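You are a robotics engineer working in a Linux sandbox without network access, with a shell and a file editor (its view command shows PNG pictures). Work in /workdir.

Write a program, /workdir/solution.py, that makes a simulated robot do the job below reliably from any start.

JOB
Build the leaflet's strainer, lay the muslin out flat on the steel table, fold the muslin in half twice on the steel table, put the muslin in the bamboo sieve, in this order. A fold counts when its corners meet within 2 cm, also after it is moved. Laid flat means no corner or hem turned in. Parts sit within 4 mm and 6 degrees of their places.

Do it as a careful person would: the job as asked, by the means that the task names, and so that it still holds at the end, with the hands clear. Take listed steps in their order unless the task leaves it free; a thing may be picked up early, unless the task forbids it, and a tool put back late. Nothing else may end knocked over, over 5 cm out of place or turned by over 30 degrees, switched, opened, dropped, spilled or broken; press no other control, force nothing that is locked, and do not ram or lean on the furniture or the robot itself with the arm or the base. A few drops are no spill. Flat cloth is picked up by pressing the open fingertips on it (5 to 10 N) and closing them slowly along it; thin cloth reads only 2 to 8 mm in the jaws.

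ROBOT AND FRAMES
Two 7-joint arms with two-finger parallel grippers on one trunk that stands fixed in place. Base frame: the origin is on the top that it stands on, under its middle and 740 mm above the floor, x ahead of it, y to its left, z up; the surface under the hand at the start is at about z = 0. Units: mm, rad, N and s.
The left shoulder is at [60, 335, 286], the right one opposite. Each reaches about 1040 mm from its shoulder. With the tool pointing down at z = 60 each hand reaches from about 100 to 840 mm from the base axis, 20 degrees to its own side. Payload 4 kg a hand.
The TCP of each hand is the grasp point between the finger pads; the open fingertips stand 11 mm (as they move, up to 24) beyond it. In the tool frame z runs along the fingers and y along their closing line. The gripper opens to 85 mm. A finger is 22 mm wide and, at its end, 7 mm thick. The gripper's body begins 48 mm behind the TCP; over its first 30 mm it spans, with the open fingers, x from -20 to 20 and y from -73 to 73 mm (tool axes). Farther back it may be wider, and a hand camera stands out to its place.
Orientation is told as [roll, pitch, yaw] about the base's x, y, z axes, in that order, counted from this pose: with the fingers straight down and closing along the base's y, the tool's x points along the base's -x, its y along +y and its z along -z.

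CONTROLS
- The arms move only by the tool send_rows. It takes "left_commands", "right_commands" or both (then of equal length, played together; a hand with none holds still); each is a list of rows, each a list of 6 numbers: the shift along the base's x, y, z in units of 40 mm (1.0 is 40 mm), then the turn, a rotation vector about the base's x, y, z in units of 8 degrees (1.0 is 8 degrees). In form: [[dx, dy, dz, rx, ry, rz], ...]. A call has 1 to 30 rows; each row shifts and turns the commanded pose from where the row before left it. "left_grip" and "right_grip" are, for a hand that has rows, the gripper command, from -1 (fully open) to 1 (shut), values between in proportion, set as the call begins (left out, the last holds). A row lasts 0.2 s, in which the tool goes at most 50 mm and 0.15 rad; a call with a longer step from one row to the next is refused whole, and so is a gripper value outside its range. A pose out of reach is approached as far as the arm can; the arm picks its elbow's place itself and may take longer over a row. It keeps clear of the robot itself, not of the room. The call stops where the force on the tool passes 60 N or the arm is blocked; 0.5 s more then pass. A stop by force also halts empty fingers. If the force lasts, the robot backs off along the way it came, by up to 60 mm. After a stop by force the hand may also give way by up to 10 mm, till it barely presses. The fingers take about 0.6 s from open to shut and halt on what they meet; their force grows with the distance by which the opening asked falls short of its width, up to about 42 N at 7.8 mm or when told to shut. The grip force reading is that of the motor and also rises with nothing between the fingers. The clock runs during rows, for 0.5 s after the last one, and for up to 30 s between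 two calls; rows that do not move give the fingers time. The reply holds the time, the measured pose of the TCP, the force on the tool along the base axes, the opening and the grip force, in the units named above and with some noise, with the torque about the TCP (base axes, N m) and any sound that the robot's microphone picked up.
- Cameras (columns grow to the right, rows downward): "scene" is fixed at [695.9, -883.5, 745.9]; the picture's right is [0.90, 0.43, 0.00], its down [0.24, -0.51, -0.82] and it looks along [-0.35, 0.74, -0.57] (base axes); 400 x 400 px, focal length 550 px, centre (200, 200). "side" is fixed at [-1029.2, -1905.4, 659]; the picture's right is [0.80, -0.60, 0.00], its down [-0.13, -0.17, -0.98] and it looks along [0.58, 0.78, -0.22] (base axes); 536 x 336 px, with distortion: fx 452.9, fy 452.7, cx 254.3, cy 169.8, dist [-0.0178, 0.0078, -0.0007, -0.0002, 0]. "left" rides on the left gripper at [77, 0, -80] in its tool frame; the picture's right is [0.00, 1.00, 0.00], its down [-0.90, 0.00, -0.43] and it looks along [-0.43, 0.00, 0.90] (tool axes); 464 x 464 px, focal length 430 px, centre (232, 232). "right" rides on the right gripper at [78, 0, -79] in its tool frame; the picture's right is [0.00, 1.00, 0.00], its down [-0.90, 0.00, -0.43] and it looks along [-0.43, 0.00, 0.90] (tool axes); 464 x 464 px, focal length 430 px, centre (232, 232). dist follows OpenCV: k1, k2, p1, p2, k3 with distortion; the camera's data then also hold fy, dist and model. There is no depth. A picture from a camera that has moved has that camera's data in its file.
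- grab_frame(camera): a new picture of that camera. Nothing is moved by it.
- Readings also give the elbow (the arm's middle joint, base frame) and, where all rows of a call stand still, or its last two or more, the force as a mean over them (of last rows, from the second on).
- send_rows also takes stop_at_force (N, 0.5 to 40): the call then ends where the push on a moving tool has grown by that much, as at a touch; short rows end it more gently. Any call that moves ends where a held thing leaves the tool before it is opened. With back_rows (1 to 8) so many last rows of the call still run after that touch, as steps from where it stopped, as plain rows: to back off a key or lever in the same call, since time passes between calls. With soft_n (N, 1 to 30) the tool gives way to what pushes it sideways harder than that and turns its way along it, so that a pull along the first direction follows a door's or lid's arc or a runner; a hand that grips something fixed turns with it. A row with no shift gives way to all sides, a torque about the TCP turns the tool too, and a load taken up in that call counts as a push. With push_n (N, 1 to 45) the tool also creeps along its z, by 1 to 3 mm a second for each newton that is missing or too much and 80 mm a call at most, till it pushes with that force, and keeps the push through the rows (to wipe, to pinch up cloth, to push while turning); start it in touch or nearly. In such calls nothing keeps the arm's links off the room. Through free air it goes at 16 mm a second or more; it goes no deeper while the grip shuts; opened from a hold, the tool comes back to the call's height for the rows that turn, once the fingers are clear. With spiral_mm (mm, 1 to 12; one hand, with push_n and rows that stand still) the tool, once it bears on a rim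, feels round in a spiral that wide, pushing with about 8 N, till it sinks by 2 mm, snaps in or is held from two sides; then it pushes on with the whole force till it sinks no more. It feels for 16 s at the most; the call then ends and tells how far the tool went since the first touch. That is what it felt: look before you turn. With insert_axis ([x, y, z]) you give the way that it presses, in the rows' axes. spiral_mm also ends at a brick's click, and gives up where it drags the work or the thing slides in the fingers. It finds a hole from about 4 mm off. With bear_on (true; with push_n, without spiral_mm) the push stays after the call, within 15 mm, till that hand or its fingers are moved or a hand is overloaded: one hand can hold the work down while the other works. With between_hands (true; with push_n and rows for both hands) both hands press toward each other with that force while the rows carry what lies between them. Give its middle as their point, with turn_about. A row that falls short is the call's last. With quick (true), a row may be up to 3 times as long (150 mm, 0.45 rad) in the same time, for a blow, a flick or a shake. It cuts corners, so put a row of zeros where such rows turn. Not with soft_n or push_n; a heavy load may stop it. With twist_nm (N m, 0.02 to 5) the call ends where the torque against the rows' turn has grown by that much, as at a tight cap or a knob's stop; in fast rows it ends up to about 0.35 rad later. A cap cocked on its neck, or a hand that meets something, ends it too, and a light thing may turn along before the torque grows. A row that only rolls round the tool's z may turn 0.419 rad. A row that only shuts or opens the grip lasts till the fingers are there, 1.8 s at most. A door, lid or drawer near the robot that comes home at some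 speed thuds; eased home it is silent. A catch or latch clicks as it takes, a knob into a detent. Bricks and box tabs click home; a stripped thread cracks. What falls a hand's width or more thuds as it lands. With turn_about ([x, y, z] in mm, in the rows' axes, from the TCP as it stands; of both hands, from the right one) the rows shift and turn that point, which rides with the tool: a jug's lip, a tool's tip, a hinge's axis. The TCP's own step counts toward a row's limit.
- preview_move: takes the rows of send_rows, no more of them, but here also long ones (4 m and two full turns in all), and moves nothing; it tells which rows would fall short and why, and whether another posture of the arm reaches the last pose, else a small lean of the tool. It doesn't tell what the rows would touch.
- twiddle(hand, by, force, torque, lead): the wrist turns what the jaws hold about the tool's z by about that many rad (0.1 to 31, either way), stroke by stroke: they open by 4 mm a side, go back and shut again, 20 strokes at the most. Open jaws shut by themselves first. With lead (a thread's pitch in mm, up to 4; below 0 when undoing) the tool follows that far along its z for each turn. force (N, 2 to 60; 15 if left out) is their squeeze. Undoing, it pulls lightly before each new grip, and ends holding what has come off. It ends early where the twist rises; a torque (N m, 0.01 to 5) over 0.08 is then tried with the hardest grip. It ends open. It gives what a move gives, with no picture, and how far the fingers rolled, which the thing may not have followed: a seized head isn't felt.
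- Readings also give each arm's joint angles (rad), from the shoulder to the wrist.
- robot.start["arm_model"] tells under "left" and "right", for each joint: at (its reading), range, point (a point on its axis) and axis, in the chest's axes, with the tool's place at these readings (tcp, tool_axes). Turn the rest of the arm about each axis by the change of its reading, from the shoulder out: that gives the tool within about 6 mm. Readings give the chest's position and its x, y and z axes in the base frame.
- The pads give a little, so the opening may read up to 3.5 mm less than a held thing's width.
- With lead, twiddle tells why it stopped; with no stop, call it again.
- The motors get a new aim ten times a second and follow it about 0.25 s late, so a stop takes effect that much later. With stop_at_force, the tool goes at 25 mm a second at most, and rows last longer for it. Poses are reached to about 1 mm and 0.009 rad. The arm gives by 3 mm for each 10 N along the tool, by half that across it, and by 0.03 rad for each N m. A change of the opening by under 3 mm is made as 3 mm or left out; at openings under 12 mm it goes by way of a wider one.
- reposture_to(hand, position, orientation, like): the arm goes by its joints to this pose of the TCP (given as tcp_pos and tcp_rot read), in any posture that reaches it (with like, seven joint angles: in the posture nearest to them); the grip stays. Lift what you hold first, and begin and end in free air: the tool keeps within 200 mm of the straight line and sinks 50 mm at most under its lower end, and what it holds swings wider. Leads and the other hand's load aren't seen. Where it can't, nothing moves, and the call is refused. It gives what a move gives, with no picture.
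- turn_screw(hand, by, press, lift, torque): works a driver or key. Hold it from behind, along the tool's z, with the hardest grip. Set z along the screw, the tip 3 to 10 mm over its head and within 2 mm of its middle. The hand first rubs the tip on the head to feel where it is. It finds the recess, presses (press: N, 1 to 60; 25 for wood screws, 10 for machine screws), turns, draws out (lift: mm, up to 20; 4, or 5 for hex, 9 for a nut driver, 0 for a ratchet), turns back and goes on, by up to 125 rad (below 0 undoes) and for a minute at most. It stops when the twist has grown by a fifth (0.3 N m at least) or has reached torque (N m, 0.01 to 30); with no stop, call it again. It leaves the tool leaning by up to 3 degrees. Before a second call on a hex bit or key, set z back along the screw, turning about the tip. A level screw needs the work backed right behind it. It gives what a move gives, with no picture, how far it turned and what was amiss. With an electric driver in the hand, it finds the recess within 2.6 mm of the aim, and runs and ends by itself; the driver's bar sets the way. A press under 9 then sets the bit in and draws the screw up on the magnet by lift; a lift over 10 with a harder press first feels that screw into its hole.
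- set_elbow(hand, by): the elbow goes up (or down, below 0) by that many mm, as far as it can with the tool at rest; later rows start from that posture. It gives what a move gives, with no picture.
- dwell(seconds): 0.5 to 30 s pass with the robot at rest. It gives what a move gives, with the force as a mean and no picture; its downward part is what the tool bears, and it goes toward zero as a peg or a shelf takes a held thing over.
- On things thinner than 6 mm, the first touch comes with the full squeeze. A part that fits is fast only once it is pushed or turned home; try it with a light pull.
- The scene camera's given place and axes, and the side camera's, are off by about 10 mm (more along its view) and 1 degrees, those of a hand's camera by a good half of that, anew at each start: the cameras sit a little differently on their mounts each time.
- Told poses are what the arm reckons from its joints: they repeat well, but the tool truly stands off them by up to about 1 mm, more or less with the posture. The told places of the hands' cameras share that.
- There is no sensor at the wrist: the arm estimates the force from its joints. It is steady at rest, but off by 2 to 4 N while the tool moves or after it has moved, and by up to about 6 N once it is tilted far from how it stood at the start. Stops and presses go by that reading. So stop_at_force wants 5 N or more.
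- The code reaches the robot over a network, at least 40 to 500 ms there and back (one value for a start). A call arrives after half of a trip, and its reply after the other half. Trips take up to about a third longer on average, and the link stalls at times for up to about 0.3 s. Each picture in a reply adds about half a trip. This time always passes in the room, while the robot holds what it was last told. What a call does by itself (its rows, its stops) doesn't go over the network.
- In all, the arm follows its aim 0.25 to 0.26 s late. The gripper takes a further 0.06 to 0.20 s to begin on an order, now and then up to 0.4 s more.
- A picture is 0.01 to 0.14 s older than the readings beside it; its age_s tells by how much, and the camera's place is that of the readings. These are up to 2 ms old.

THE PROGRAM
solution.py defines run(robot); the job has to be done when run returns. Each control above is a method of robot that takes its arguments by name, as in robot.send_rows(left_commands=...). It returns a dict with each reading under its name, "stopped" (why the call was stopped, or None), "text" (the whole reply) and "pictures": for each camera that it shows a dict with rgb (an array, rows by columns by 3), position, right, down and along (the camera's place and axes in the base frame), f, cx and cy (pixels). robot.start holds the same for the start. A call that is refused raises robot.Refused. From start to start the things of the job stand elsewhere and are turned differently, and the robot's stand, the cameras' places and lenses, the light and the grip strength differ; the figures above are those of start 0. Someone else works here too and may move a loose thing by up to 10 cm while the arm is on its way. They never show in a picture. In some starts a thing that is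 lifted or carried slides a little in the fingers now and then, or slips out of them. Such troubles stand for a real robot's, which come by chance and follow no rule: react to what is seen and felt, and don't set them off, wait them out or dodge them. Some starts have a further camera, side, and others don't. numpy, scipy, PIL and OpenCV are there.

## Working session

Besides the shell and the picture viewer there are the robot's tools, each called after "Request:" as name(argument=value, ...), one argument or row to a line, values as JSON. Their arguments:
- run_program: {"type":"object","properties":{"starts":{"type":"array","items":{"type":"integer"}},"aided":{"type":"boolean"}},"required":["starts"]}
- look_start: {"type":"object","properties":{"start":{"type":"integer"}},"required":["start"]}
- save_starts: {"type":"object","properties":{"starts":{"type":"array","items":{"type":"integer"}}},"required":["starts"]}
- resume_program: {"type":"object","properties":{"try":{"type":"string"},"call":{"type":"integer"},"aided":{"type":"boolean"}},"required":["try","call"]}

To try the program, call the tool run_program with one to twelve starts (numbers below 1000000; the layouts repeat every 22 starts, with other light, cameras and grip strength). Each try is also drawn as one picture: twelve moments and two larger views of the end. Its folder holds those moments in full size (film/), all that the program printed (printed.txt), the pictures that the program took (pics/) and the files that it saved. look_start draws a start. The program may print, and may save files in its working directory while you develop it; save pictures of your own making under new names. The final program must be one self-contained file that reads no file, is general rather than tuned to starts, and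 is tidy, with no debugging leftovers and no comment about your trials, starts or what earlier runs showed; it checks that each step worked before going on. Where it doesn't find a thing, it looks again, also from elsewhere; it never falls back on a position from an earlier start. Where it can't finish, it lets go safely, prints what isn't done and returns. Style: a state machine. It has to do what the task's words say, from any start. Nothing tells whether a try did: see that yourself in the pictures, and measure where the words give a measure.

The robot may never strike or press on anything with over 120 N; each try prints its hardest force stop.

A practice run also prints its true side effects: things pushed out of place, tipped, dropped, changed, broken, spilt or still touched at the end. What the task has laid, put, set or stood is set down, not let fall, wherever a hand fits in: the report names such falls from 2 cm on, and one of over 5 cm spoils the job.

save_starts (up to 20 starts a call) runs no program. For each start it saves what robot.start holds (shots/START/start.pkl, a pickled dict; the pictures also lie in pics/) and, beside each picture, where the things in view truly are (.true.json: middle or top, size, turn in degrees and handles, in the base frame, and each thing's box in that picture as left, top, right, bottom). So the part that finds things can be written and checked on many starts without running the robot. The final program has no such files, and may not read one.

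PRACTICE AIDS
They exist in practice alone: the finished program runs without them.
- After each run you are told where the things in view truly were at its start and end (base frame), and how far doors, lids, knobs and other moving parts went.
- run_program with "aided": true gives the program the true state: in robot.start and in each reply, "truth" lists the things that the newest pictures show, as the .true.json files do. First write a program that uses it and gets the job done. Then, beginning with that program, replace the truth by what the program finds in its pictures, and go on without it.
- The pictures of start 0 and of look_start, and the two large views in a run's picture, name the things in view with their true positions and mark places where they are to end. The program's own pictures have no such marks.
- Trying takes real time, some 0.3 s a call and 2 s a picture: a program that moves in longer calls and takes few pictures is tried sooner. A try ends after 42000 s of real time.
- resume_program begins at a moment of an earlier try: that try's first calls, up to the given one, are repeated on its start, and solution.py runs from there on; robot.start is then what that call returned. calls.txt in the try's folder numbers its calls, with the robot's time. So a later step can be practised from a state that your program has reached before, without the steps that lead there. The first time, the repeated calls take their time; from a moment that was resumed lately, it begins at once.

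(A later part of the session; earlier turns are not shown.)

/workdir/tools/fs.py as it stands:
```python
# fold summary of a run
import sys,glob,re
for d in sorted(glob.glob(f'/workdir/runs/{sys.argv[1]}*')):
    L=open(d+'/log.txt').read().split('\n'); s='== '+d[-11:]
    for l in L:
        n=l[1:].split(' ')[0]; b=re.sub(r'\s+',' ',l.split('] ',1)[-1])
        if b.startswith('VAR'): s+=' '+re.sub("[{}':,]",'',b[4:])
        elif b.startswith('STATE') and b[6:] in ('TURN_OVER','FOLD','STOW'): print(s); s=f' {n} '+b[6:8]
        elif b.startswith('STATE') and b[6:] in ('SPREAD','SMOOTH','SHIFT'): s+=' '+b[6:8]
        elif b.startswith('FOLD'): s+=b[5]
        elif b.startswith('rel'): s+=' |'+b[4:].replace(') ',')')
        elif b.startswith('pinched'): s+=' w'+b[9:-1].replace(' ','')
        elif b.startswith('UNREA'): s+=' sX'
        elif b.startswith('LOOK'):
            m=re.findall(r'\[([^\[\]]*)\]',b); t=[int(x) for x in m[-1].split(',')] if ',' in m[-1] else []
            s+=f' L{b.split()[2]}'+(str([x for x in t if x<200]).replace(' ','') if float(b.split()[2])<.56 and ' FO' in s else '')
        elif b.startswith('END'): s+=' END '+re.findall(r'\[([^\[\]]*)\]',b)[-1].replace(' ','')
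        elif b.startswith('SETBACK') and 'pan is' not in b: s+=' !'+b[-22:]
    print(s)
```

Request:
run_program(
  starts=[96,97,98,99,100,101,102,103,104,105,106,107],
  aided=true,
)

```text
start 96: the program ran to its end; ended at 772 s after 288 calls; force stops 0; side effects: none; picture: runs/049_start96/film.png
truly, at the start (base frame, mm): sieve batten middle [455.0, 307.0, 13.0], turned -90.0 degrees; sieve batten middle [605.0, 271.0, 13.0], turned -72.0 degrees; bamboo sieve middle [269.0, 246.0, 21.0], turned 28.0 degrees; muslin middle [327.0, -68.0, 15.0], its own corners [[445.0, -82.0, 1.0], [393.0, -8.0, 1.0], [276.0, -82.0, 4.0], [253.0, -160.0, 1.0]], 24% lying open; steel table top [320.0, -4.0, 0.0], turned 90.0 degrees; bamboo sieve top [269.0, 246.0, 4.0], turned -152.0 degrees; strainer leaflet middle [608.0, -121.0, 133.0], turned -95.0 degrees; light switch rocker middle [734.0, 200.0, 453.0], turned to 7.0 degrees (shut -7.0, open 7.0); blue syrup pan middle [340.0, -320.0, 38.0], turned 0.0 degrees
truly, at the end (base frame, mm): sieve batten middle [341.0, -374.0, 79.0], turned 0.0 degrees; sieve batten middle [341.0, -265.0, 79.0], turned 0.0 degrees; bamboo sieve middle [342.0, -319.0, 104.0], turned 0.0 degrees; muslin middle [356.0, -318.0, 91.0], its own corners [[302.0, -237.0, 88.0], [314.0, -267.0, 94.0], [317.0, -227.0, 88.0], [272.0, -252.0, 88.0]], 26% lying open; steel table top [320.0, -4.0, 0.0], turned 90.0 degrees; bamboo sieve top [342.0, -319.0, 87.0], turned -180.0 degrees; blue syrup pan middle [340.0, -320.0, 38.0], turned 0.0 degrees; light switch rocker middle [734.0, 200.0, 453.0], turned to 7.0 degrees (shut -7.0, open 7.0); strainer leaflet middle [608.0, -121.0, 133.0], turned -95.0 degrees
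truly, parts that move: light switch rocker turns from -7 (shut) to 7 (open) degrees: 7 at the start, 7 to 7 on the way, 7 at the end
Done.

start 97: the program ran to its end; ended at 620 s after 268 calls; force stops 0; side effects: none; picture: runs/049_start97/film.png
truly, at the start (base frame, mm): sieve batten middle [465.0, 250.0, 13.0], turned -90.0 degrees; sieve batten middle [602.0, 236.0, 13.0], turned 137.0 degrees; bamboo sieve middle [283.0, 208.0, 21.0], turned 72.0 degrees; muslin middle [299.0, -77.0, 16.0], its own corners [[401.0, -110.0, 1.0], [358.0, -21.0, 2.0], [204.0, -40.0, 4.0], [217.0, -161.0, 1.0]], 21% lying open; bamboo sieve top [283.0, 208.0, 4.0], turned -108.0 degrees; strainer leaflet middle [620.0, -113.0, 133.0], turned -93.0 degrees; light switch rocker middle [734.0, 150.0, 453.0], turned to 7.0 degrees (shut -7.0, open 7.0); blue syrup pan middle [340.0, -370.0, 38.0], turned 0.0 degrees
truly, at the end (base frame, mm): sieve batten middle [341.0, -425.0, 79.0], turned 180.0 degrees; sieve batten middle [341.0, -315.0, 79.0], turned -180.0 degrees; bamboo sieve middle [341.0, -370.0, 104.0], turned 90.0 degrees; muslin middle [342.0, -371.0, 93.0], its own corners [[396.0, -441.0, 99.0], [388.0, -426.0, 106.0], [369.0, -443.0, 88.0], [404.0, -427.0, 88.0]], 25% lying open; steel table top [320.0, -54.0, 0.0], turned 90.0 degrees; bamboo sieve top [341.0, -370.0, 87.0], turned 180.0 degrees; blue syrup pan middle [340.0, -370.0, 38.0], turned 0.0 degrees; light switch rocker middle [734.0, 150.0, 453.0], turned to 7.0 degrees (shut -7.0, open 7.0)
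truly, parts that move: light switch rocker turns from -7 (shut) to 7 (open) degrees: 7 at the start, 7 to 7 on the way, 7 at the end
ADD_BATTEN: the fingers met something above the batten
Done.

start 98: the program ran to its end; ended at 748 s after 364 calls; force stops 0; side effects: none; picture: runs/049_start98/film.png
truly, at the start (base frame, mm): sieve batten middle [448.0, 312.0, 13.0], turned -98.0 degrees; sieve batten middle [594.0, 312.0, 13.0], turned -66.0 degrees; bamboo sieve middle [244.0, 220.0, 21.0], turned 95.0 degrees; muslin middle [380.0, -42.0, 16.0], its own corners [[486.0, -92.0, 1.0], [465.0, 6.0, 2.0], [295.0, -72.0, 1.0], [323.0, -144.0, 1.0]], 24% lying open; steel table top [320.0, -4.0, 0.0], turned 90.0 degrees; bamboo sieve top [244.0, 220.0, 4.0], turned -85.0 degrees; strainer leaflet middle [600.0, -118.0, 133.0], turned -83.0 degrees; blue syrup pan middle [340.0, -320.0, 38.0], turned 0.0 degrees
truly, at the end (base frame, mm): sieve batten middle [340.0, -374.0, 79.0], turned 0.0 degrees; sieve batten middle [340.0, -264.0, 79.0], turned 0.0 degrees; bamboo sieve middle [343.0, -319.0, 104.0], turned 90.0 degrees; muslin middle [336.0, -31.0, 6.0], its own corners [[249.0, -79.0, 8.0], [249.0, -17.0, 3.0], [242.0, -86.0, 12.0], [282.0, -59.0, 8.0]], 26% lying open; steel table top [320.0, -4.0, 0.0], turned 90.0 degrees; bamboo sieve top [343.0, -319.0, 87.0], turned -180.0 degrees; blue syrup pan middle [340.0, -320.0, 38.0], turned 0.0 degrees; strainer leaflet middle [600.0, -118.0, 133.0], turned -83.0 degrees
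Done.

start 99: the program ran to its end; ended at 468 s after 305 calls; force stops 0; side effects: none; picture: runs/049_start99/film.png
truly, at the start (base frame, mm): sieve batten middle [460.0, 290.0, 13.0], turned -88.0 degrees; sieve batten middle [575.0, 210.0, 13.0], turned -91.0 degrees; bamboo sieve middle [311.0, 260.0, 21.0], turned 3.0 degrees; muslin middle [349.0, 15.0, 15.0], its own corners [[467.0, -4.0, 4.0], [419.0, 71.0, 1.0], [286.0, -18.0, 1.0], [314.0, -83.0, 3.0]], 24% lying open; steel table top [320.0, -4.0, 0.0], turned 90.0 degrees; bamboo sieve top [311.0, 260.0, 4.0], turned -177.0 degrees; strainer leaflet middle [605.0, -160.0, 133.0], turned -92.0 degrees; light switch rocker middle [735.0, 200.0, 453.0], turned to 7.0 degrees (shut -7.0, open 7.0); blue syrup pan middle [340.0, -320.0, 38.0], turned 0.0 degrees
truly, at the end (base frame, mm): sieve batten middle [341.0, -266.0, 79.0], turned 0.0 degrees; sieve batten middle [341.0, -362.0, 79.0], turned -5.0 degrees; bamboo sieve middle [311.0, 260.0, 21.0], turned 3.0 degrees; muslin middle [349.0, 15.0, 15.0], its own corners [[467.0, -4.0, 4.0], [419.0, 71.0, 1.0], [286.0, -18.0, 1.0], [314.0, -83.0, 3.0]], 24% lying open; steel table top [320.0, -4.0, 0.0], turned 90.0 degrees; bamboo sieve top [311.0, 260.0, 4.0], turned -177.0 degrees; blue syrup pan middle [340.0, -320.0, 38.0], turned 0.0 degrees; strainer leaflet middle [605.0, -160.0, 133.0], turned -92.0 degrees; light switch rocker middle [735.0, 200.0, 453.0], turned to 7.0 degrees (shut -7.0, open 7.0)
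truly, parts that move: light switch rocker turns from -7 (shut) to 7 (open) degrees: 7 at the start, 7 to 7 on the way, 7 at the end
ADD_BATTEN: stopped in row 26 (right hand): the held thing left the tool; the commanded pose is now the measured one
ADD_BATTEN: the batten is not where it was
ADD_BATTEN: no loose batten is in view
ADD_BATTEN: no loose batten is in view
ADD_BATTEN: no loose batten is in view
ADD_BATTEN: the batten is not where it was
ADD_BATTEN: no loose batten is in view
ADD_BATTEN: the batten is not where it was
ADD_BATTEN: the batten is not where it was
ADD_BATTEN: no loose batten is in view
ADD_BATTEN: no loose batten is in view
ADD_BATTEN: the batten is not where it was
ADD_BATTEN: the batten is not where it was
ADD_BATTEN: no loose batten is in view
ADD_BATTEN: the batten is not where it was
Not done: building the strainer, laying the muslin out flat, folding the muslin twice, putting the muslin in the sieve.

start 100: the program ran to its end; ended at 790 s after 334 calls; force stops 0; side effects: none; picture: runs/049_start100/film.png
truly, at the start (base frame, mm): sieve batten middle [495.0, 222.0, 13.0], turned -89.0 degrees; sieve batten middle [629.0, 295.0, 13.0], turned -80.0 degrees; bamboo sieve middle [269.0, 219.0, 21.0], turned -100.0 degrees; muslin middle [258.0, -27.0, 16.0], its own corners [[380.0, 12.0, 2.0], [315.0, 80.0, 2.0], [193.0, -60.0, 1.0], [263.0, -137.0, 1.0]], 27% lying open; steel table top [320.0, -4.0, 0.0], turned 90.0 degrees; bamboo sieve top [269.0, 219.0, 4.0], turned 80.0 degrees; strainer leaflet middle [602.0, -176.0, 133.0], turned -91.0 degrees; light switch rocker middle [735.0, 200.0, 453.0], turned to 7.0 degrees (shut -7.0, open 7.0); blue syrup pan middle [340.0, -320.0, 38.0], turned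 0.0 degrees
truly, at the end (base frame, mm): sieve batten middle [340.0, -375.0, 79.0], turned 0.0 degrees; sieve batten middle [340.0, -265.0, 79.0], turned 0.0 degrees; bamboo sieve middle [341.0, -320.0, 104.0], turned -90.0 degrees; muslin middle [310.0, -2.0, 8.0], its own corners [[281.0, -119.0, 1.0], [211.0, 17.0, 3.0], [196.0, -36.0, 1.0], [308.0, 20.0, 13.0]], 30% lying open; steel table top [320.0, -4.0, 0.0], turned 90.0 degrees; bamboo sieve top [341.0, -320.0, 87.0], turned 180.0 degrees; blue syrup pan middle [340.0, -320.0, 38.0], turned 0.0 degrees; strainer leaflet middle [602.0, -176.0, 133.0], turned -91.0 degrees; light switch rocker middle [735.0, 200.0, 453.0], turned to 7.0 degrees (shut -7.0, open 7.0)
truly, parts that move: light switch rocker turns from -7 (shut) to 7 (open) degrees: 7 at the start, 7 to 7 on the way, 7 at the end
STOW: the folded muslin is out of reach
STOW: the folded muslin is out of reach
STOW: the folded muslin is out of reach
Not done: putting the muslin in the sieve.

start 101: the program ran to its end; ended at 790 s after 300 calls; force stops 0; side effects: none; picture: runs/049_start101/film.png
truly, at the start (base frame, mm): sieve batten middle [451.0, 262.0, 13.0], turned -89.0 degrees; sieve batten middle [556.0, 225.0, 13.0], turned -65.0 degrees; bamboo sieve middle [273.0, 264.0, 21.0], turned 12.0 degrees; muslin middle [288.0, 19.0, 16.0], its own corners [[396.0, 32.0, 4.0], [325.0, 86.0, 1.0], [246.0, -22.0, 12.0], [278.0, -93.0, 1.0]], 23% lying open; steel table top [320.0, -4.0, 0.0], turned 90.0 degrees; bamboo sieve top [273.0, 264.0, 4.0], turned -168.0 degrees; strainer leaflet middle [607.0, -159.0, 133.0], turned -96.0 degrees; light switch rocker middle [734.0, 200.0, 453.0], turned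 to 7.0 degrees (shut -7.0, open 7.0); blue syrup pan middle [340.0, -320.0, 38.0], turned 0.0 degrees
truly, at the end (base frame, mm): sieve batten middle [340.0, -374.0, 79.0], turned 0.0 degrees; sieve batten middle [340.0, -265.0, 79.0], turned 0.0 degrees; bamboo sieve middle [339.0, -319.0, 104.0], turned 0.0 degrees; muslin middle [398.0, -64.0, 13.0], its own corners [[383.0, 83.0, 4.0], [387.0, -174.0, 7.0], [378.0, 48.0, 1.0], [481.0, -117.0, 12.0]], 31% lying open; steel table top [320.0, -4.0, 0.0], turned 90.0 degrees; bamboo sieve top [339.0, -319.0, 87.0], turned -180.0 degrees; blue syrup pan middle [340.0, -320.0, 38.0], turned 0.0 degrees; light switch rocker middle [734.0, 200.0, 453.0], turned to 7.0 degrees (shut -7.0, open 7.0); strainer leaflet middle [607.0, -159.0, 133.0], turned -96.0 degrees
truly, parts that move: light switch rocker turns from -7 (shut) to 7 (open) degrees: 7 at the start, 7 to 7 on the way, 7 at the end
SMOOTH: a corner of the muslin is out of reach
ASSESS: the left hand fell short of its place
Not done: laying the muslin out flat, folding the muslin twice, putting the muslin in the sieve.

start 102: the program ran to its end; ended at 538 s after 257 calls; force stops 0; side effects: none; picture: runs/049_start102/film.png
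truly, at the start (base frame, mm): sieve batten middle [436.0, 286.0, 13.0], turned -112.0 degrees; sieve batten middle [594.0, 298.0, 13.0], turned 58.0 degrees; bamboo sieve middle [229.0, 214.0, 21.0], turned -89.0 degrees; muslin middle [296.0, -33.0, 15.0], its own corners [[411.0, -34.0, 1.0], [353.0, 38.0, 2.0], [229.0, -60.0, 5.0], [232.0, -128.0, 1.0]], 23% lying open; bamboo sieve top [229.0, 214.0, 4.0], turned 91.0 degrees; strainer leaflet middle [590.0, -178.0, 133.0], turned -91.0 degrees; blue syrup pan middle [340.0, -320.0, 38.0], turned 0.0 degrees; light switch rocker middle [735.0, 200.0, 453.0], turned to 7.0 degrees (shut -7.0, open 7.0)
truly, at the end (base frame, mm): sieve batten middle [340.0, -374.0, 79.0], turned 0.0 degrees; sieve batten middle [341.0, -265.0, 79.0], turned 0.0 degrees; bamboo sieve middle [342.0, -319.0, 104.0], turned -90.0 degrees; muslin middle [350.0, -318.0, 93.0], its own corners [[339.0, -387.0, 89.0], [291.0, -391.0, 88.0], [277.0, -375.0, 96.0], [283.0, -391.0, 90.0]], 24% lying open; steel table top [320.0, -4.0, 0.0], turned 90.0 degrees; bamboo sieve top [342.0, -319.0, 87.0], turned -180.0 degrees; blue syrup pan middle [340.0, -320.0, 38.0], turned 0.0 degrees; strainer leaflet middle [590.0, -178.0, 133.0], turned -91.0 degrees; light switch rocker middle [735.0, 200.0, 453.0], turned to 7.0 degrees (shut -7.0, open 7.0)
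truly, parts that move: light switch rocker turns from -7 (shut) to 7 (open) degrees: 7 at the start, 7 to 7 on the way, 7 at the end
ADD_BATTEN: the fingers met something above the batten
Done.

start 103: the program ran to its end; ended at 546 s after 228 calls; force stops 0; side effects: none; picture: runs/049_start103/film.png
truly, at the start (base frame, mm): sieve batten middle [442.0, 260.0, 13.0], turned -86.0 degrees; sieve batten middle [590.0, 158.0, 13.0], turned -50.0 degrees; bamboo sieve middle [269.0, 189.0, 21.0], turned 75.0 degrees; muslin middle [382.0, -80.0, 14.0], its own corners [[494.0, -103.0, 1.0], [461.0, -7.0, 1.0], [313.0, -92.0, 1.0], [300.0, -174.0, 1.0]], 26% lying open; steel table top [320.0, -54.0, 0.0], turned 90.0 degrees; bamboo sieve top [269.0, 189.0, 4.0], turned -105.0 degrees; light switch rocker middle [734.0, 150.0, 453.0], turned to 7.0 degrees (shut -7.0, open 7.0); strainer leaflet middle [610.0, -188.0, 133.0], turned -90.0 degrees; blue syrup pan middle [340.0, -370.0, 38.0], turned 0.0 degrees
truly, at the end (base frame, mm): sieve batten middle [341.0, -426.0, 79.0], turned 0.0 degrees; sieve batten middle [342.0, -316.0, 79.0], turned 0.0 degrees; bamboo sieve middle [340.0, -371.0, 104.0], turned 90.0 degrees; muslin middle [336.0, -372.0, 93.0], its own corners [[387.0, -446.0, 90.0], [386.0, -433.0, 106.0], [406.0, -453.0, 99.0], [404.0, -412.0, 88.0]], 26% lying open; steel table top [320.0, -54.0, 0.0], turned 90.0 degrees; bamboo sieve top [340.0, -371.0, 87.0], turned 180.0 degrees; blue syrup pan middle [340.0, -370.0, 38.0], turned 0.0 degrees; strainer leaflet middle [610.0, -188.0, 133.0], turned -90.0 degrees
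truly, parts that move: light switch rocker turns from -7 (shut) to 7 (open) degrees: 7 at the start, 7 to 7 on the way, 7 at the end
Done.

start 104: the program ran to its end; ended at 842 s after 359 calls; force stops 0; side effects: none; picture: runs/049_start104/film.png
truly, at the start (base frame, mm): sieve batten middle [442.0, 219.0, 13.0], turned -84.0 degrees; sieve batten middle [590.0, 238.0, 13.0], turned -44.0 degrees; bamboo sieve middle [245.0, 278.0, 21.0], turned 6.0 degrees; muslin middle [298.0, -41.0, 14.0], its own corners [[413.0, -60.0, 3.0], [362.0, 12.0, 2.0], [226.0, -43.0, 1.0], [212.0, -123.0, 1.0]], 23% lying open; steel table top [320.0, -4.0, 0.0], turned 90.0 degrees; bamboo sieve top [245.0, 278.0, 4.0], turned -174.0 degrees; light switch rocker middle [735.0, 200.0, 453.0], turned to 7.0 degrees (shut -7.0, open 7.0); strainer leaflet middle [613.0, -194.0, 133.0], turned -93.0 degrees; blue syrup pan middle [340.0, -320.0, 38.0], turned 0.0 degrees
truly, at the end (base frame, mm): sieve batten middle [383.0, 233.0, 13.0], turned -85.0 degrees; sieve batten middle [590.0, 238.0, 13.0], turned -44.0 degrees; bamboo sieve middle [245.0, 280.0, 21.0], turned 6.0 degrees; muslin middle [298.0, -41.0, 14.0], its own corners [[413.0, -60.0, 3.0], [362.0, 12.0, 2.0], [226.0, -43.0, 1.0], [212.0, -123.0, 1.0]], 23% lying open; steel table top [320.0, -4.0, 0.0], turned 90.0 degrees; bamboo sieve top [245.0, 280.0, 4.0], turned -174.0 degrees; blue syrup pan middle [340.0, -320.0, 38.0], turned 0.0 degrees; strainer leaflet middle [613.0, -194.0, 133.0], turned -93.0 degrees; light switch rocker middle [735.0, 200.0, 453.0], turned to 7.0 degrees (shut -7.0, open 7.0)
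truly, parts that move: light switch rocker turns from -7 (shut) to 7 (open) degrees: 7 at the start, 7 to 7 on the way, 7 at the end
ADD_BATTEN: the batten is not where it was
ADD_BATTEN: the fingers met something above the batten
ADD_BATTEN: the fingers met something above the batten
ADD_BATTEN: the fingers met something above the batten
ADD_BATTEN: the fingers met something above the batten
ADD_BATTEN: the fingers met something above the batten
ADD_BATTEN: the fingers met something above the batten
ADD_BATTEN: the fingers met something above the batten
ADD_BATTEN: the fingers met something above the batten
ADD_BATTEN: the fingers met something above the batten
ADD_BATTEN: the fingers met something above the batten
ADD_BATTEN: the fingers met something above the batten
ADD_BATTEN: the fingers met something above the batten
ADD_BATTEN: the fingers met something above the batten
ADD_BATTEN: the fingers met something above the batten
ADD_BATTEN: the fingers met something above the batten
Not done: building the strainer, laying the muslin out flat, folding the muslin twice, putting the muslin in the sieve.

start 105: the program ran to its end; ended at 488 s after 233 calls; force stops 0; side effects: none; picture: runs/049_start105/film.png
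truly, at the start (base frame, mm): sieve batten middle [459.0, 315.0, 13.0], turned -89.0 degrees; sieve batten middle [530.0, 196.0, 13.0], turned 91.0 degrees; bamboo sieve middle [251.0, 209.0, 21.0], turned -94.0 degrees; muslin middle [312.0, -73.0, 16.0], its own corners [[433.0, -80.0, 6.0], [370.0, -16.0, 1.0], [218.0, -80.0, 1.0], [323.0, -198.0, 1.0]], 25% lying open; steel table top [320.0, -4.0, 0.0], turned 90.0 degrees; bamboo sieve top [251.0, 209.0, 4.0], turned 86.0 degrees; strainer leaflet middle [593.0, -169.0, 133.0], turned -86.0 degrees; blue syrup pan middle [340.0, -320.0, 38.0], turned 0.0 degrees
truly, at the end (base frame, mm): sieve batten middle [341.0, -265.0, 79.0], turned 0.0 degrees; sieve batten middle [340.0, -375.0, 79.0], turned -180.0 degrees; bamboo sieve middle [340.0, -318.0, 104.0], turned -89.0 degrees; muslin middle [345.0, -332.0, 103.0], its own corners [[378.0, -316.0, 87.0], [402.0, -292.0, 114.0], [409.0, -245.0, 88.0], [364.0, -298.0, 90.0]], 25% lying open; steel table top [320.0, -4.0, 0.0], turned 90.0 degrees; bamboo sieve top [340.0, -318.0, 87.0], turned -179.0 degrees; blue syrup pan middle [340.0, -320.0, 38.0], turned 0.0 degrees; strainer leaflet middle [593.0, -169.0, 133.0], turned -86.0 degrees
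Done.

start 106: the program ran to its end; ended at 744 s after 321 calls; force stops 0; side effects: none; picture: runs/049_start106/film.png
truly, at the start (base frame, mm): sieve batten middle [399.0, 202.0, 13.0], turned -76.0 degrees; sieve batten middle [537.0, 227.0, 13.0], turned -94.0 degrees; bamboo sieve middle [209.0, 152.0, 21.0], turned 5.0 degrees; muslin middle [268.0, -90.0, 17.0], its own corners [[367.0, -131.0, 3.0], [345.0, -59.0, 1.0], [178.0, -75.0, 1.0], [214.0, -183.0, 1.0]], 23% lying open; steel table top [320.0, -54.0, 0.0], turned 90.0 degrees; bamboo sieve top [209.0, 152.0, 4.0], turned -175.0 degrees; strainer leaflet middle [599.0, -168.0, 133.0], turned -94.0 degrees; light switch rocker middle [734.0, 150.0, 453.0], turned to 7.0 degrees (shut -7.0, open 7.0); blue syrup pan middle [340.0, -370.0, 38.0], turned 0.0 degrees
truly, at the end (base frame, mm): sieve batten middle [341.0, -425.0, 79.0], turned 0.0 degrees; sieve batten middle [340.0, -314.0, 79.0], turned -180.0 degrees; bamboo sieve middle [341.0, -370.0, 104.0], turned 0.0 degrees; muslin middle [338.0, -395.0, 97.0], its own corners [[266.0, -314.0, 88.0], [267.0, -403.0, 91.0], [282.0, -410.0, 90.0], [300.0, -299.0, 89.0]], 26% lying open; steel table top [320.0, -54.0, 0.0], turned 90.0 degrees; bamboo sieve top [341.0, -370.0, 87.0], turned -180.0 degrees; blue syrup pan middle [340.0, -370.0, 38.0], turned 0.0 degrees; strainer leaflet middle [599.0, -168.0, 133.0], turned -95.0 degrees; light switch rocker middle [734.0, 150.0, 453.0], turned to 7.0 degrees (shut -7.0, open 7.0)
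truly, parts that move: light switch rocker turns from -7 (shut) to 7 (open) degrees: 7 at the start, 7 to 7 on the way, 7 at the end
ADD_BATTEN: stopped in row 4 (right hand): the held thing left the tool; the commanded pose is now the measured one
Done.

start 107: the program ran to its end; ended at 1007 s after 369 calls; force stops 0; side effects: none; picture: runs/049_start107/film.png
truly, at the start (base frame, mm): sieve batten middle [437.0, 232.0, 13.0], turned -98.0 degrees; sieve batten middle [608.0, 234.0, 13.0], turned -107.0 degrees; bamboo sieve middle [257.0, 243.0, 21.0], turned -105.0 degrees; muslin middle [359.0, 0.0, 13.0], its own corners [[474.0, -48.0, 1.0], [431.0, 48.0, 1.0], [294.0, 5.0, 7.0], [302.0, -107.0, 1.0]], 28% lying open; bamboo sieve top [257.0, 243.0, 4.0], turned 75.0 degrees; strainer leaflet middle [587.0, -141.0, 133.0], turned -87.0 degrees; blue syrup pan middle [340.0, -320.0, 38.0], turned 0.0 degrees; light switch rocker middle [734.0, 200.0, 453.0], turned to 7.0 degrees (shut -7.0, open 7.0)
truly, at the end (base frame, mm): sieve batten middle [340.0, -375.0, 79.0], turned -180.0 degrees; sieve batten middle [340.0, -266.0, 79.0], turned -180.0 degrees; bamboo sieve middle [340.0, -321.0, 104.0], turned -90.0 degrees; muslin middle [345.0, 186.0, 2.0], its own corners [[405.0, -16.0, 16.0], [179.0, 129.0, 4.0], [276.0, 393.0, 4.0], [550.0, 263.0, 1.0]], 95% lying open; steel table top [320.0, -4.0, 0.0], turned 90.0 degrees; bamboo sieve top [340.0, -321.0, 87.0], turned -180.0 degrees; blue syrup pan middle [340.0, -321.0, 38.0], turned 0.0 degrees; light switch rocker middle [734.0, 200.0, 453.0], turned to 7.0 degrees (shut -7.0, open 7.0); strainer leaflet middle [587.0, -141.0, 133.0], turned -87.0 degrees
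truly, parts that move: light switch rocker turns from -7 (shut) to 7 (open) degrees: 7 at the start, 7 to 7 on the way, 7 at the end
Not done: laying the muslin out flat, folding the muslin twice, putting the muslin in the sieve.
```

```bash
cd /workdir; sed -i "s/elif b.startswith('rel'): /elif b.startswith('rel') and b[4] not in (sys.argv[2] if len(sys.argv)>2 else ''): /" tools/fs.py; python3 tools/fs.py 049 m | grep -v 'ST !.*out of reach'
```

```text
== 49_start100 on 1 hem -2 z 9 L0.25 SP w1.9,2.4 L0.66
 133 TU |b l1(-1,30,1)r2(-3,28,1) w1.9,1.9 |u l1(15,30,1)r2(15,27,2) L0.96 SM L0.96 SM L0.96 SM L0.96
 186 TU |b r2(-4,27,2)l1(-5,24,1) w1.9,1.6 |u r2(13,31,12)l1(19,23,11) L0.95 SM L0.97
 226 FO0 |b l1(-0,26,11)r2(-1,28,12) w1.9,1.9 |j l1(-5,22,70)r2(-10,28,62) |u l0(16,25,6)l1(23,26,14)r2(23,29,8)r3(-17,-0,1) L0.5[11,50]
 256 FO1 |b l2(-9,16,8)l3(20,-24,1) w1.9,2.7 |j l2(-8,20,68)l3(0,-39,4) |u l1(-29,20,5)l2(26,21,1) L0.28[55,98,113,128,144,148]
== 49_start101 on 1 hem 2 z 9 L0.22 SP w6.4,1.7 L0.66
 131 TU |b r2(-17,30,13)l3(25,16,13) w2.0,2.9 |u r2(17,28,16)l3(-6,26,19) L0.79 SM L0.96 SM sX !muslin is out of reach SH L0.96 SM L0.54
 196 TU |b r2(1,30,13)l0(-8,27,7) w1.7,1.7 |u r2(5,38,5)l0(19,21,1) L0.48 SP w1.7,2.0 L0.96 SM L0.95
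 261 TU |b l0(-8,25,2)r3(11,6,1) w2.0,2.0 |u l0(34,28,4)r3(10,24,13) L0.95 SM L0.95 SM !ell short of its place
== 49_start102 on 1 hem -2 z 9 !thing above the batten L0.22 SP w1.4,2.2 L0.68
 157 TU |b r1(-7,30,1)l2(-5,30,1) w1.4,1.4 |u r1(20,28,1)l2(20,23,2) L0.96
 174 FO0 |b l2(-13,25,2)r1(-7,20,1) w1.4,2.2 |j l2(-8,23,57)r1(-3,17,56) |u l2(18,22,11)l3(26,18,1)r0(-24,23,1)r1(10,18,1) L0.46[13,34]
 204 FO1 |b l0(-1,-28,1)l1(4,6,1) w2.5,2.5 |j l0(-5,-24,51)l1(0,11,54) |u l0(13,-29,2)l1(8,12,8)l2(2,39,7)l3(12,32,1) L0.23[14,22,28,42,61,69]
 235 ST |b w2.9,3.2 END 8,18,23,48,56,64
== 49_start103 on 1 hem -2 z 0 L0.25 SP w1.9,1.6 L0.79
 131 TU |b l1(-4,29,1)r2(-4,31,1) w1.9,1.9 |u l1(12,29,1)r2(16,26,1) L0.95
 148 FO0 |b r2(-2,24,1)l1(-4,26,1) w1.9,1.9 |j r2(-4,26,56)l1(-5,22,55) |u r2(11,25,10)r3(18,24,4)l0(22,24,1)l1(11,26,4) L0.48[9,11]
 177 FO1 |b r0(-7,20,1)r1(-8,9,4) w2.4,2.9 |j r0(2,18,57)r1(2,1,59) |u r0(7,19,7)r1(14,3,14)r2(31,16,12)r3(31,-23,1) L0.24[19,21,25,34,41,49]
 206 ST |b w2.4,2.9 END 21,22,29,33,38,42
== 49_start104 on 1 hem -2 z 9 !en is not where it was !thing above the batten !thing above the batten !thing above the batten !thing above the batten !thing above the batten !thing above the batten !thing above the batten !thing above the batten !thing above the batten !thing above the batten !thing above the batten !thing above the batten !thing above the batten !thing above the batten !thing above the batten
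== 49_start105 on 1 hem -2 z 0 L0.23 SP w2.9,9.3 L0.82
 134 TU |b l1(-5,28,1)r2(-9,29,1) w1.9,1.9 |u l1(15,30,1)r2(16,28,2) L0.95
 151 FO0 |b r2(-7,26,2)l1(-10,24,1) w1.9,1.9 |j r2(-8,28,56)l1(-5,20,56) |u r2(16,27,1)r3(-27,22,1)l0(-24,28,1)l1(19,25,1) L0.43[43,44]
 180 FO1 |b r2(-11,17,1)r3(-6,-26,1) w3.5,7.7 |j r2(-9,19,61) |u r0(35,-19,3)r1(7,-33,4)r2(10,13,1) L0.24[31,41,46,101,103,126]
 211 ST |b l3(37,-5,2) w8.0,1.9 END 23,43,45,54,70,77
== 49_start106 on 1 hem 2 z 0 !s now the measured one L0.21 SP w3.2,6.8 L0.54 SP w2.0,2.0 L0.94 SM L0.96
 189 TU |b l2(-2,25,4)r1(20,-2,1) w2.0,2.0 |u l2(11,25,14)r1(7,-0,8) L0.95 SM L0.96 SM L0.96
 239 FO0 |b l3(-9,24,8)r0(-10,24,3) w1.6,4.0 |j l3(-0,5,84)r0(-8,28,61) |u l2(29,32,3)l3(23,14,24)r0(17,27,11)r1(4,-2,1) L0.48[28,33]
 269 FO1 |b l0(-7,10,11)l1(22,-2,1) w2.4,2.4 |j l0(1,8,79)l1(2,8,51) |u l0(17,6,34)l1(-3,9,5)l2(29,20,9)l3(-5,32,2) L0.24[23,31,34,35,37,47]
 300 ST |b w2.8,8.4 END 17,37,89,97,109,112
== 49_start107 on 1 hem 2 z 0 L0.27 SP w1.9,1.6 L0.62 SP w1.9,2.4 L0.95 SM L0.96
 169 TU |b r2(-11,23,12)l1(17,-4,1) w1.9,1.9 |u r2(20,24,13)l1(-5,-5,8) L0.89 SM L0.88 SM L0.87 SM L0.9 SM L0.9
 296 TU |b l2(-7,28,10)r3(-2,54,3) w1.6,1.6 |u l2(19,17,12)r3(32,55,1) L0.94 SM L0.94 SM L0.95 SM
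== 049_start96 on 1 hem -2 z 9 L0.22 SP w2.5,2.0 L0.61 SP w2.0,2.0 L0.86 SM L0.94 SM L0.95
 205 FO0 |b l2(-7,30,7)r1(-5,22,1) w1.7,1.7 |j l2(1,20,78)r1(-13,10,45) |u l2(8,23,26)l3(18,27,11)r0(23,24,1)r1(-11,3,2) L0.48[18,40]
 234 FO1 |b l0(-9,26,1)l1(15,-6,2) w2.0,3.9 |j l0(-1,24,56)l1(3,0,48) |u l0(9,21,3)l1(-4,-5,8)l2(-1,31,1)l3(37,-4,1) L0.25[14,29,37,38,42,52]
 265 ST |b w2.5,2.8 END 18,33,34,41,45,51
== 049_start97 on 1 hem -2 z 0 !thing above the batten L0.19 SP w2.7,7.0 L0.7
 150 TU |b r1(-3,28,1)l2(-3,32,1) w1.6,1.6 |u r1(9,22,1)l2(10,28,1) L0.96 SM L0.95
 184 FO0 |b l2(-5,30,2)r1(10,17,1) w1.6,2.0 |j l2(-7,25,56)r1(-2,17,57) |u l2(10,30,5)l3(22,18,15)r0(26,29,1)r1(0,19,2) L0.49[20,28]
 215 FO1 |b r0(-10,25,1)r1(1,-0,2) w5.1,2.3 |j r0(-1,30,52)r1(1,12,67) |u r0(7,27,6)r1(15,4,24)r2(-19,21,1)r3(11,16,2) L0.23[12,25,27,30,30,44]
 244 ST |b w2.3,5.1 END 18,20,24,29,31,38
== 049_start98 on 1 hem -2 z 9 L0.22 SP w1.7,7.6 L0.79
 186 TU |b l1(-3,28,1)r2(-3,30,1) w2.1,2.1 |u l1(17,31,1)r2(21,29,4) L0.96 SM L0.96 SM L0.96 SM L0.96
 237 TU |b r2(-8,29,4)l1(-7,24,1) w2.1,2.1 |u r2(24,30,11)l1(21,28,14) L0.96 SM L0.97 SM L0.97 SM L0.96
 293 FO0 |b l1(-3,25,14)r2(-4,33,11) w1.7,2.1 |j l1(-7,24,69)r2(-12,21,67) |u l0(14,28,1)l1(16,24,20)r2(22,23,11)r3(-1,-1,1) L0.46[19,35]
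 324 FO1 |b l2(-7,27,11)l3(18,4,1) w2.1,2.1 |j l2(-12,36,76)l3(6,5,47) |u l0(21,28,8)l1(-39,44,3)l2(29,33,12)l3(-7,1,8) L0.24[11,39,48,54,62,70]
 355 ST END 11,39,48,54,62,70
== 049_start99 on 1 hem 2 z 9 !s now the measured one !en is not where it was !oose batten is in view !oose batten is in view !oose batten is in view !en is not where it was !oose batten is in view !en is not where it was !en is not where it was !oose batten is in view !oose batten is in view !en is not where it was !en is not where it was !oose batten is in view !en is not where it was
```

```bash
cd /workdir && ls && wc -l src/* && cat tools/mk.sh && cat tmp/r_full.py && cat src/shim.py
```

```text
log.txt
parts
pics
runs
shots
solution.py
src
start0
tmp
tools
  107 src/10_geometry.py
  317 src/20_vision.py
  135 src/30_outline.py
  343 src/40_motion.py
  305 src/50_strainer.py
  192 src/60_courses.py
  357 src/65_muslin.py
  138 src/70_job.py
   43 src/shim.py
 1937 total
#!/bin/bash
cd /workdir; cat src/[1-7]*.py src/shim.py "$@" > solution.py; python3 -c "import solution"
V.update(hem=2,z=0)
def run(robot):
  try:
    k=int(np.sum(robot.start['pictures']['scene']['rgb'][::50,::50]))
    V.update(hem=(2,-2)[k%2],z=(0,9)[k//2%2]); note('VAR',V)
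    job=Job(Spy(robot)); a,f,n=job.states[State.ASSESS]; job.states[State.ASSESS]=(a,f,12); job.run()
  except Exception as e: note(traceback.format_exc()); print('EXC',e)

# ---- practice shim
import re, pickle, time, builtins, traceback, sys
np.set_printoptions(precision=1,suppress=True,linewidth=250)
_f=open('log.txt','w'); _T0=time.time()
class Spy:
    n=0; t=0; truth={}
    def __init__(s,r):
        s.r=r; s.Refused=r.Refused; s.start=r.start
        if 'left_tcp_pos' not in s.start: s.start=r.dwell(seconds=0.5)
        s.last=s.start
    def __getattr__(s,name):
        def call(**k):
            r=getattr(s.r,name)(**k); Spy.n+=1
            if r.get('truth'): Spy.truth=r['truth']
            if name=='grab_frame':
                fr=sys._getframe(1).f_locals.get('self')
                pickle.dump(dict(r,arms={a:b for a,b in s.last.items() if a!='pictures'},mounts=getattr(fr,'mounts',None),casts=getattr(fr,'casts',{})),open(f'p{Spy.n:03d}.pkl','wb'))
            elif 'left_tcp_pos' in r:
                s.last=r; Spy.t=r['t']
                extra=[l for l in r['text'].split('\n') if not l.startswith(('left_','right_','t:','chest','left joints','right joints')) and 'as much as was asked' not in l]
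                if extra or name!='send_rows': note('   !',name,str(extra)[:260])
            return r
        return call
def note(*a): builtins.print(f'[{Spy.n} t{Spy.t:.0f} r{time.time()-_T0:.0f}]',*[round(float(x),2) if isinstance(x,(float,np.floating)) else re.sub(r'(\.\d\d)\d+',r'\1',re.sub(r'np.float\d+|array|\n','',str(x))) for x in a],file=_f,flush=True)
def true(name):
    return [(t['centre'],t['yaw'],t['tilt']) if name!='muslin' else (np.array(t['own_corners'],int).tolist(),t['top_z'],t['lies_open'],sorted(round(float(length(np.subtract(a,b)))) for a,b in itertools.combinations(t['own_corners'],2))) for t in Spy.truth if name in t['name'] and 'centre' in t]
def rel(name,poses,way,corners):
    T=[t['own_corners'] for t in Spy.truth if t['name']=='muslin']
    if not T: return
    C=np.array(T[0]); out=[]
    for h,p in poses.items():
        f=fingertips(p); o=across(way)*np.sign((f-corners.mean(axis=0))@across(way))
        out+=[f"{h[0]}{i}({(q[:2]-f)@way:.0f},{(q[:2]-f)@o:.0f},{q[2]:.0f})" for i,q in enumerate(C) if length(q[:2]-f-35*o-(70*way if name=='m' else 0))<(90 if name=='m' else 75)]
    note('rel',name,*out)
def snap(arms,name,poses,way,corners):
    if Spy.truth:
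        for h in poses: arms.look(h)
        note(name,true('muslin')); rel(name[0],poses,way,corners)
def keep(job):
    arms,S,room=job.arms,job.strainer,job.room; note('BUILT')
    pickle.dump(dict(mounts=arms.mounts,casts=arms.casts,leaflet=S.leaflet.pose,pan=S.pan.pose,sieve=S.parts[SIEVE][0].pose,table=(room.wall,room.right_edge,room.left_edge)),open('state.pk','wb'))
V=dict(on=1)
```

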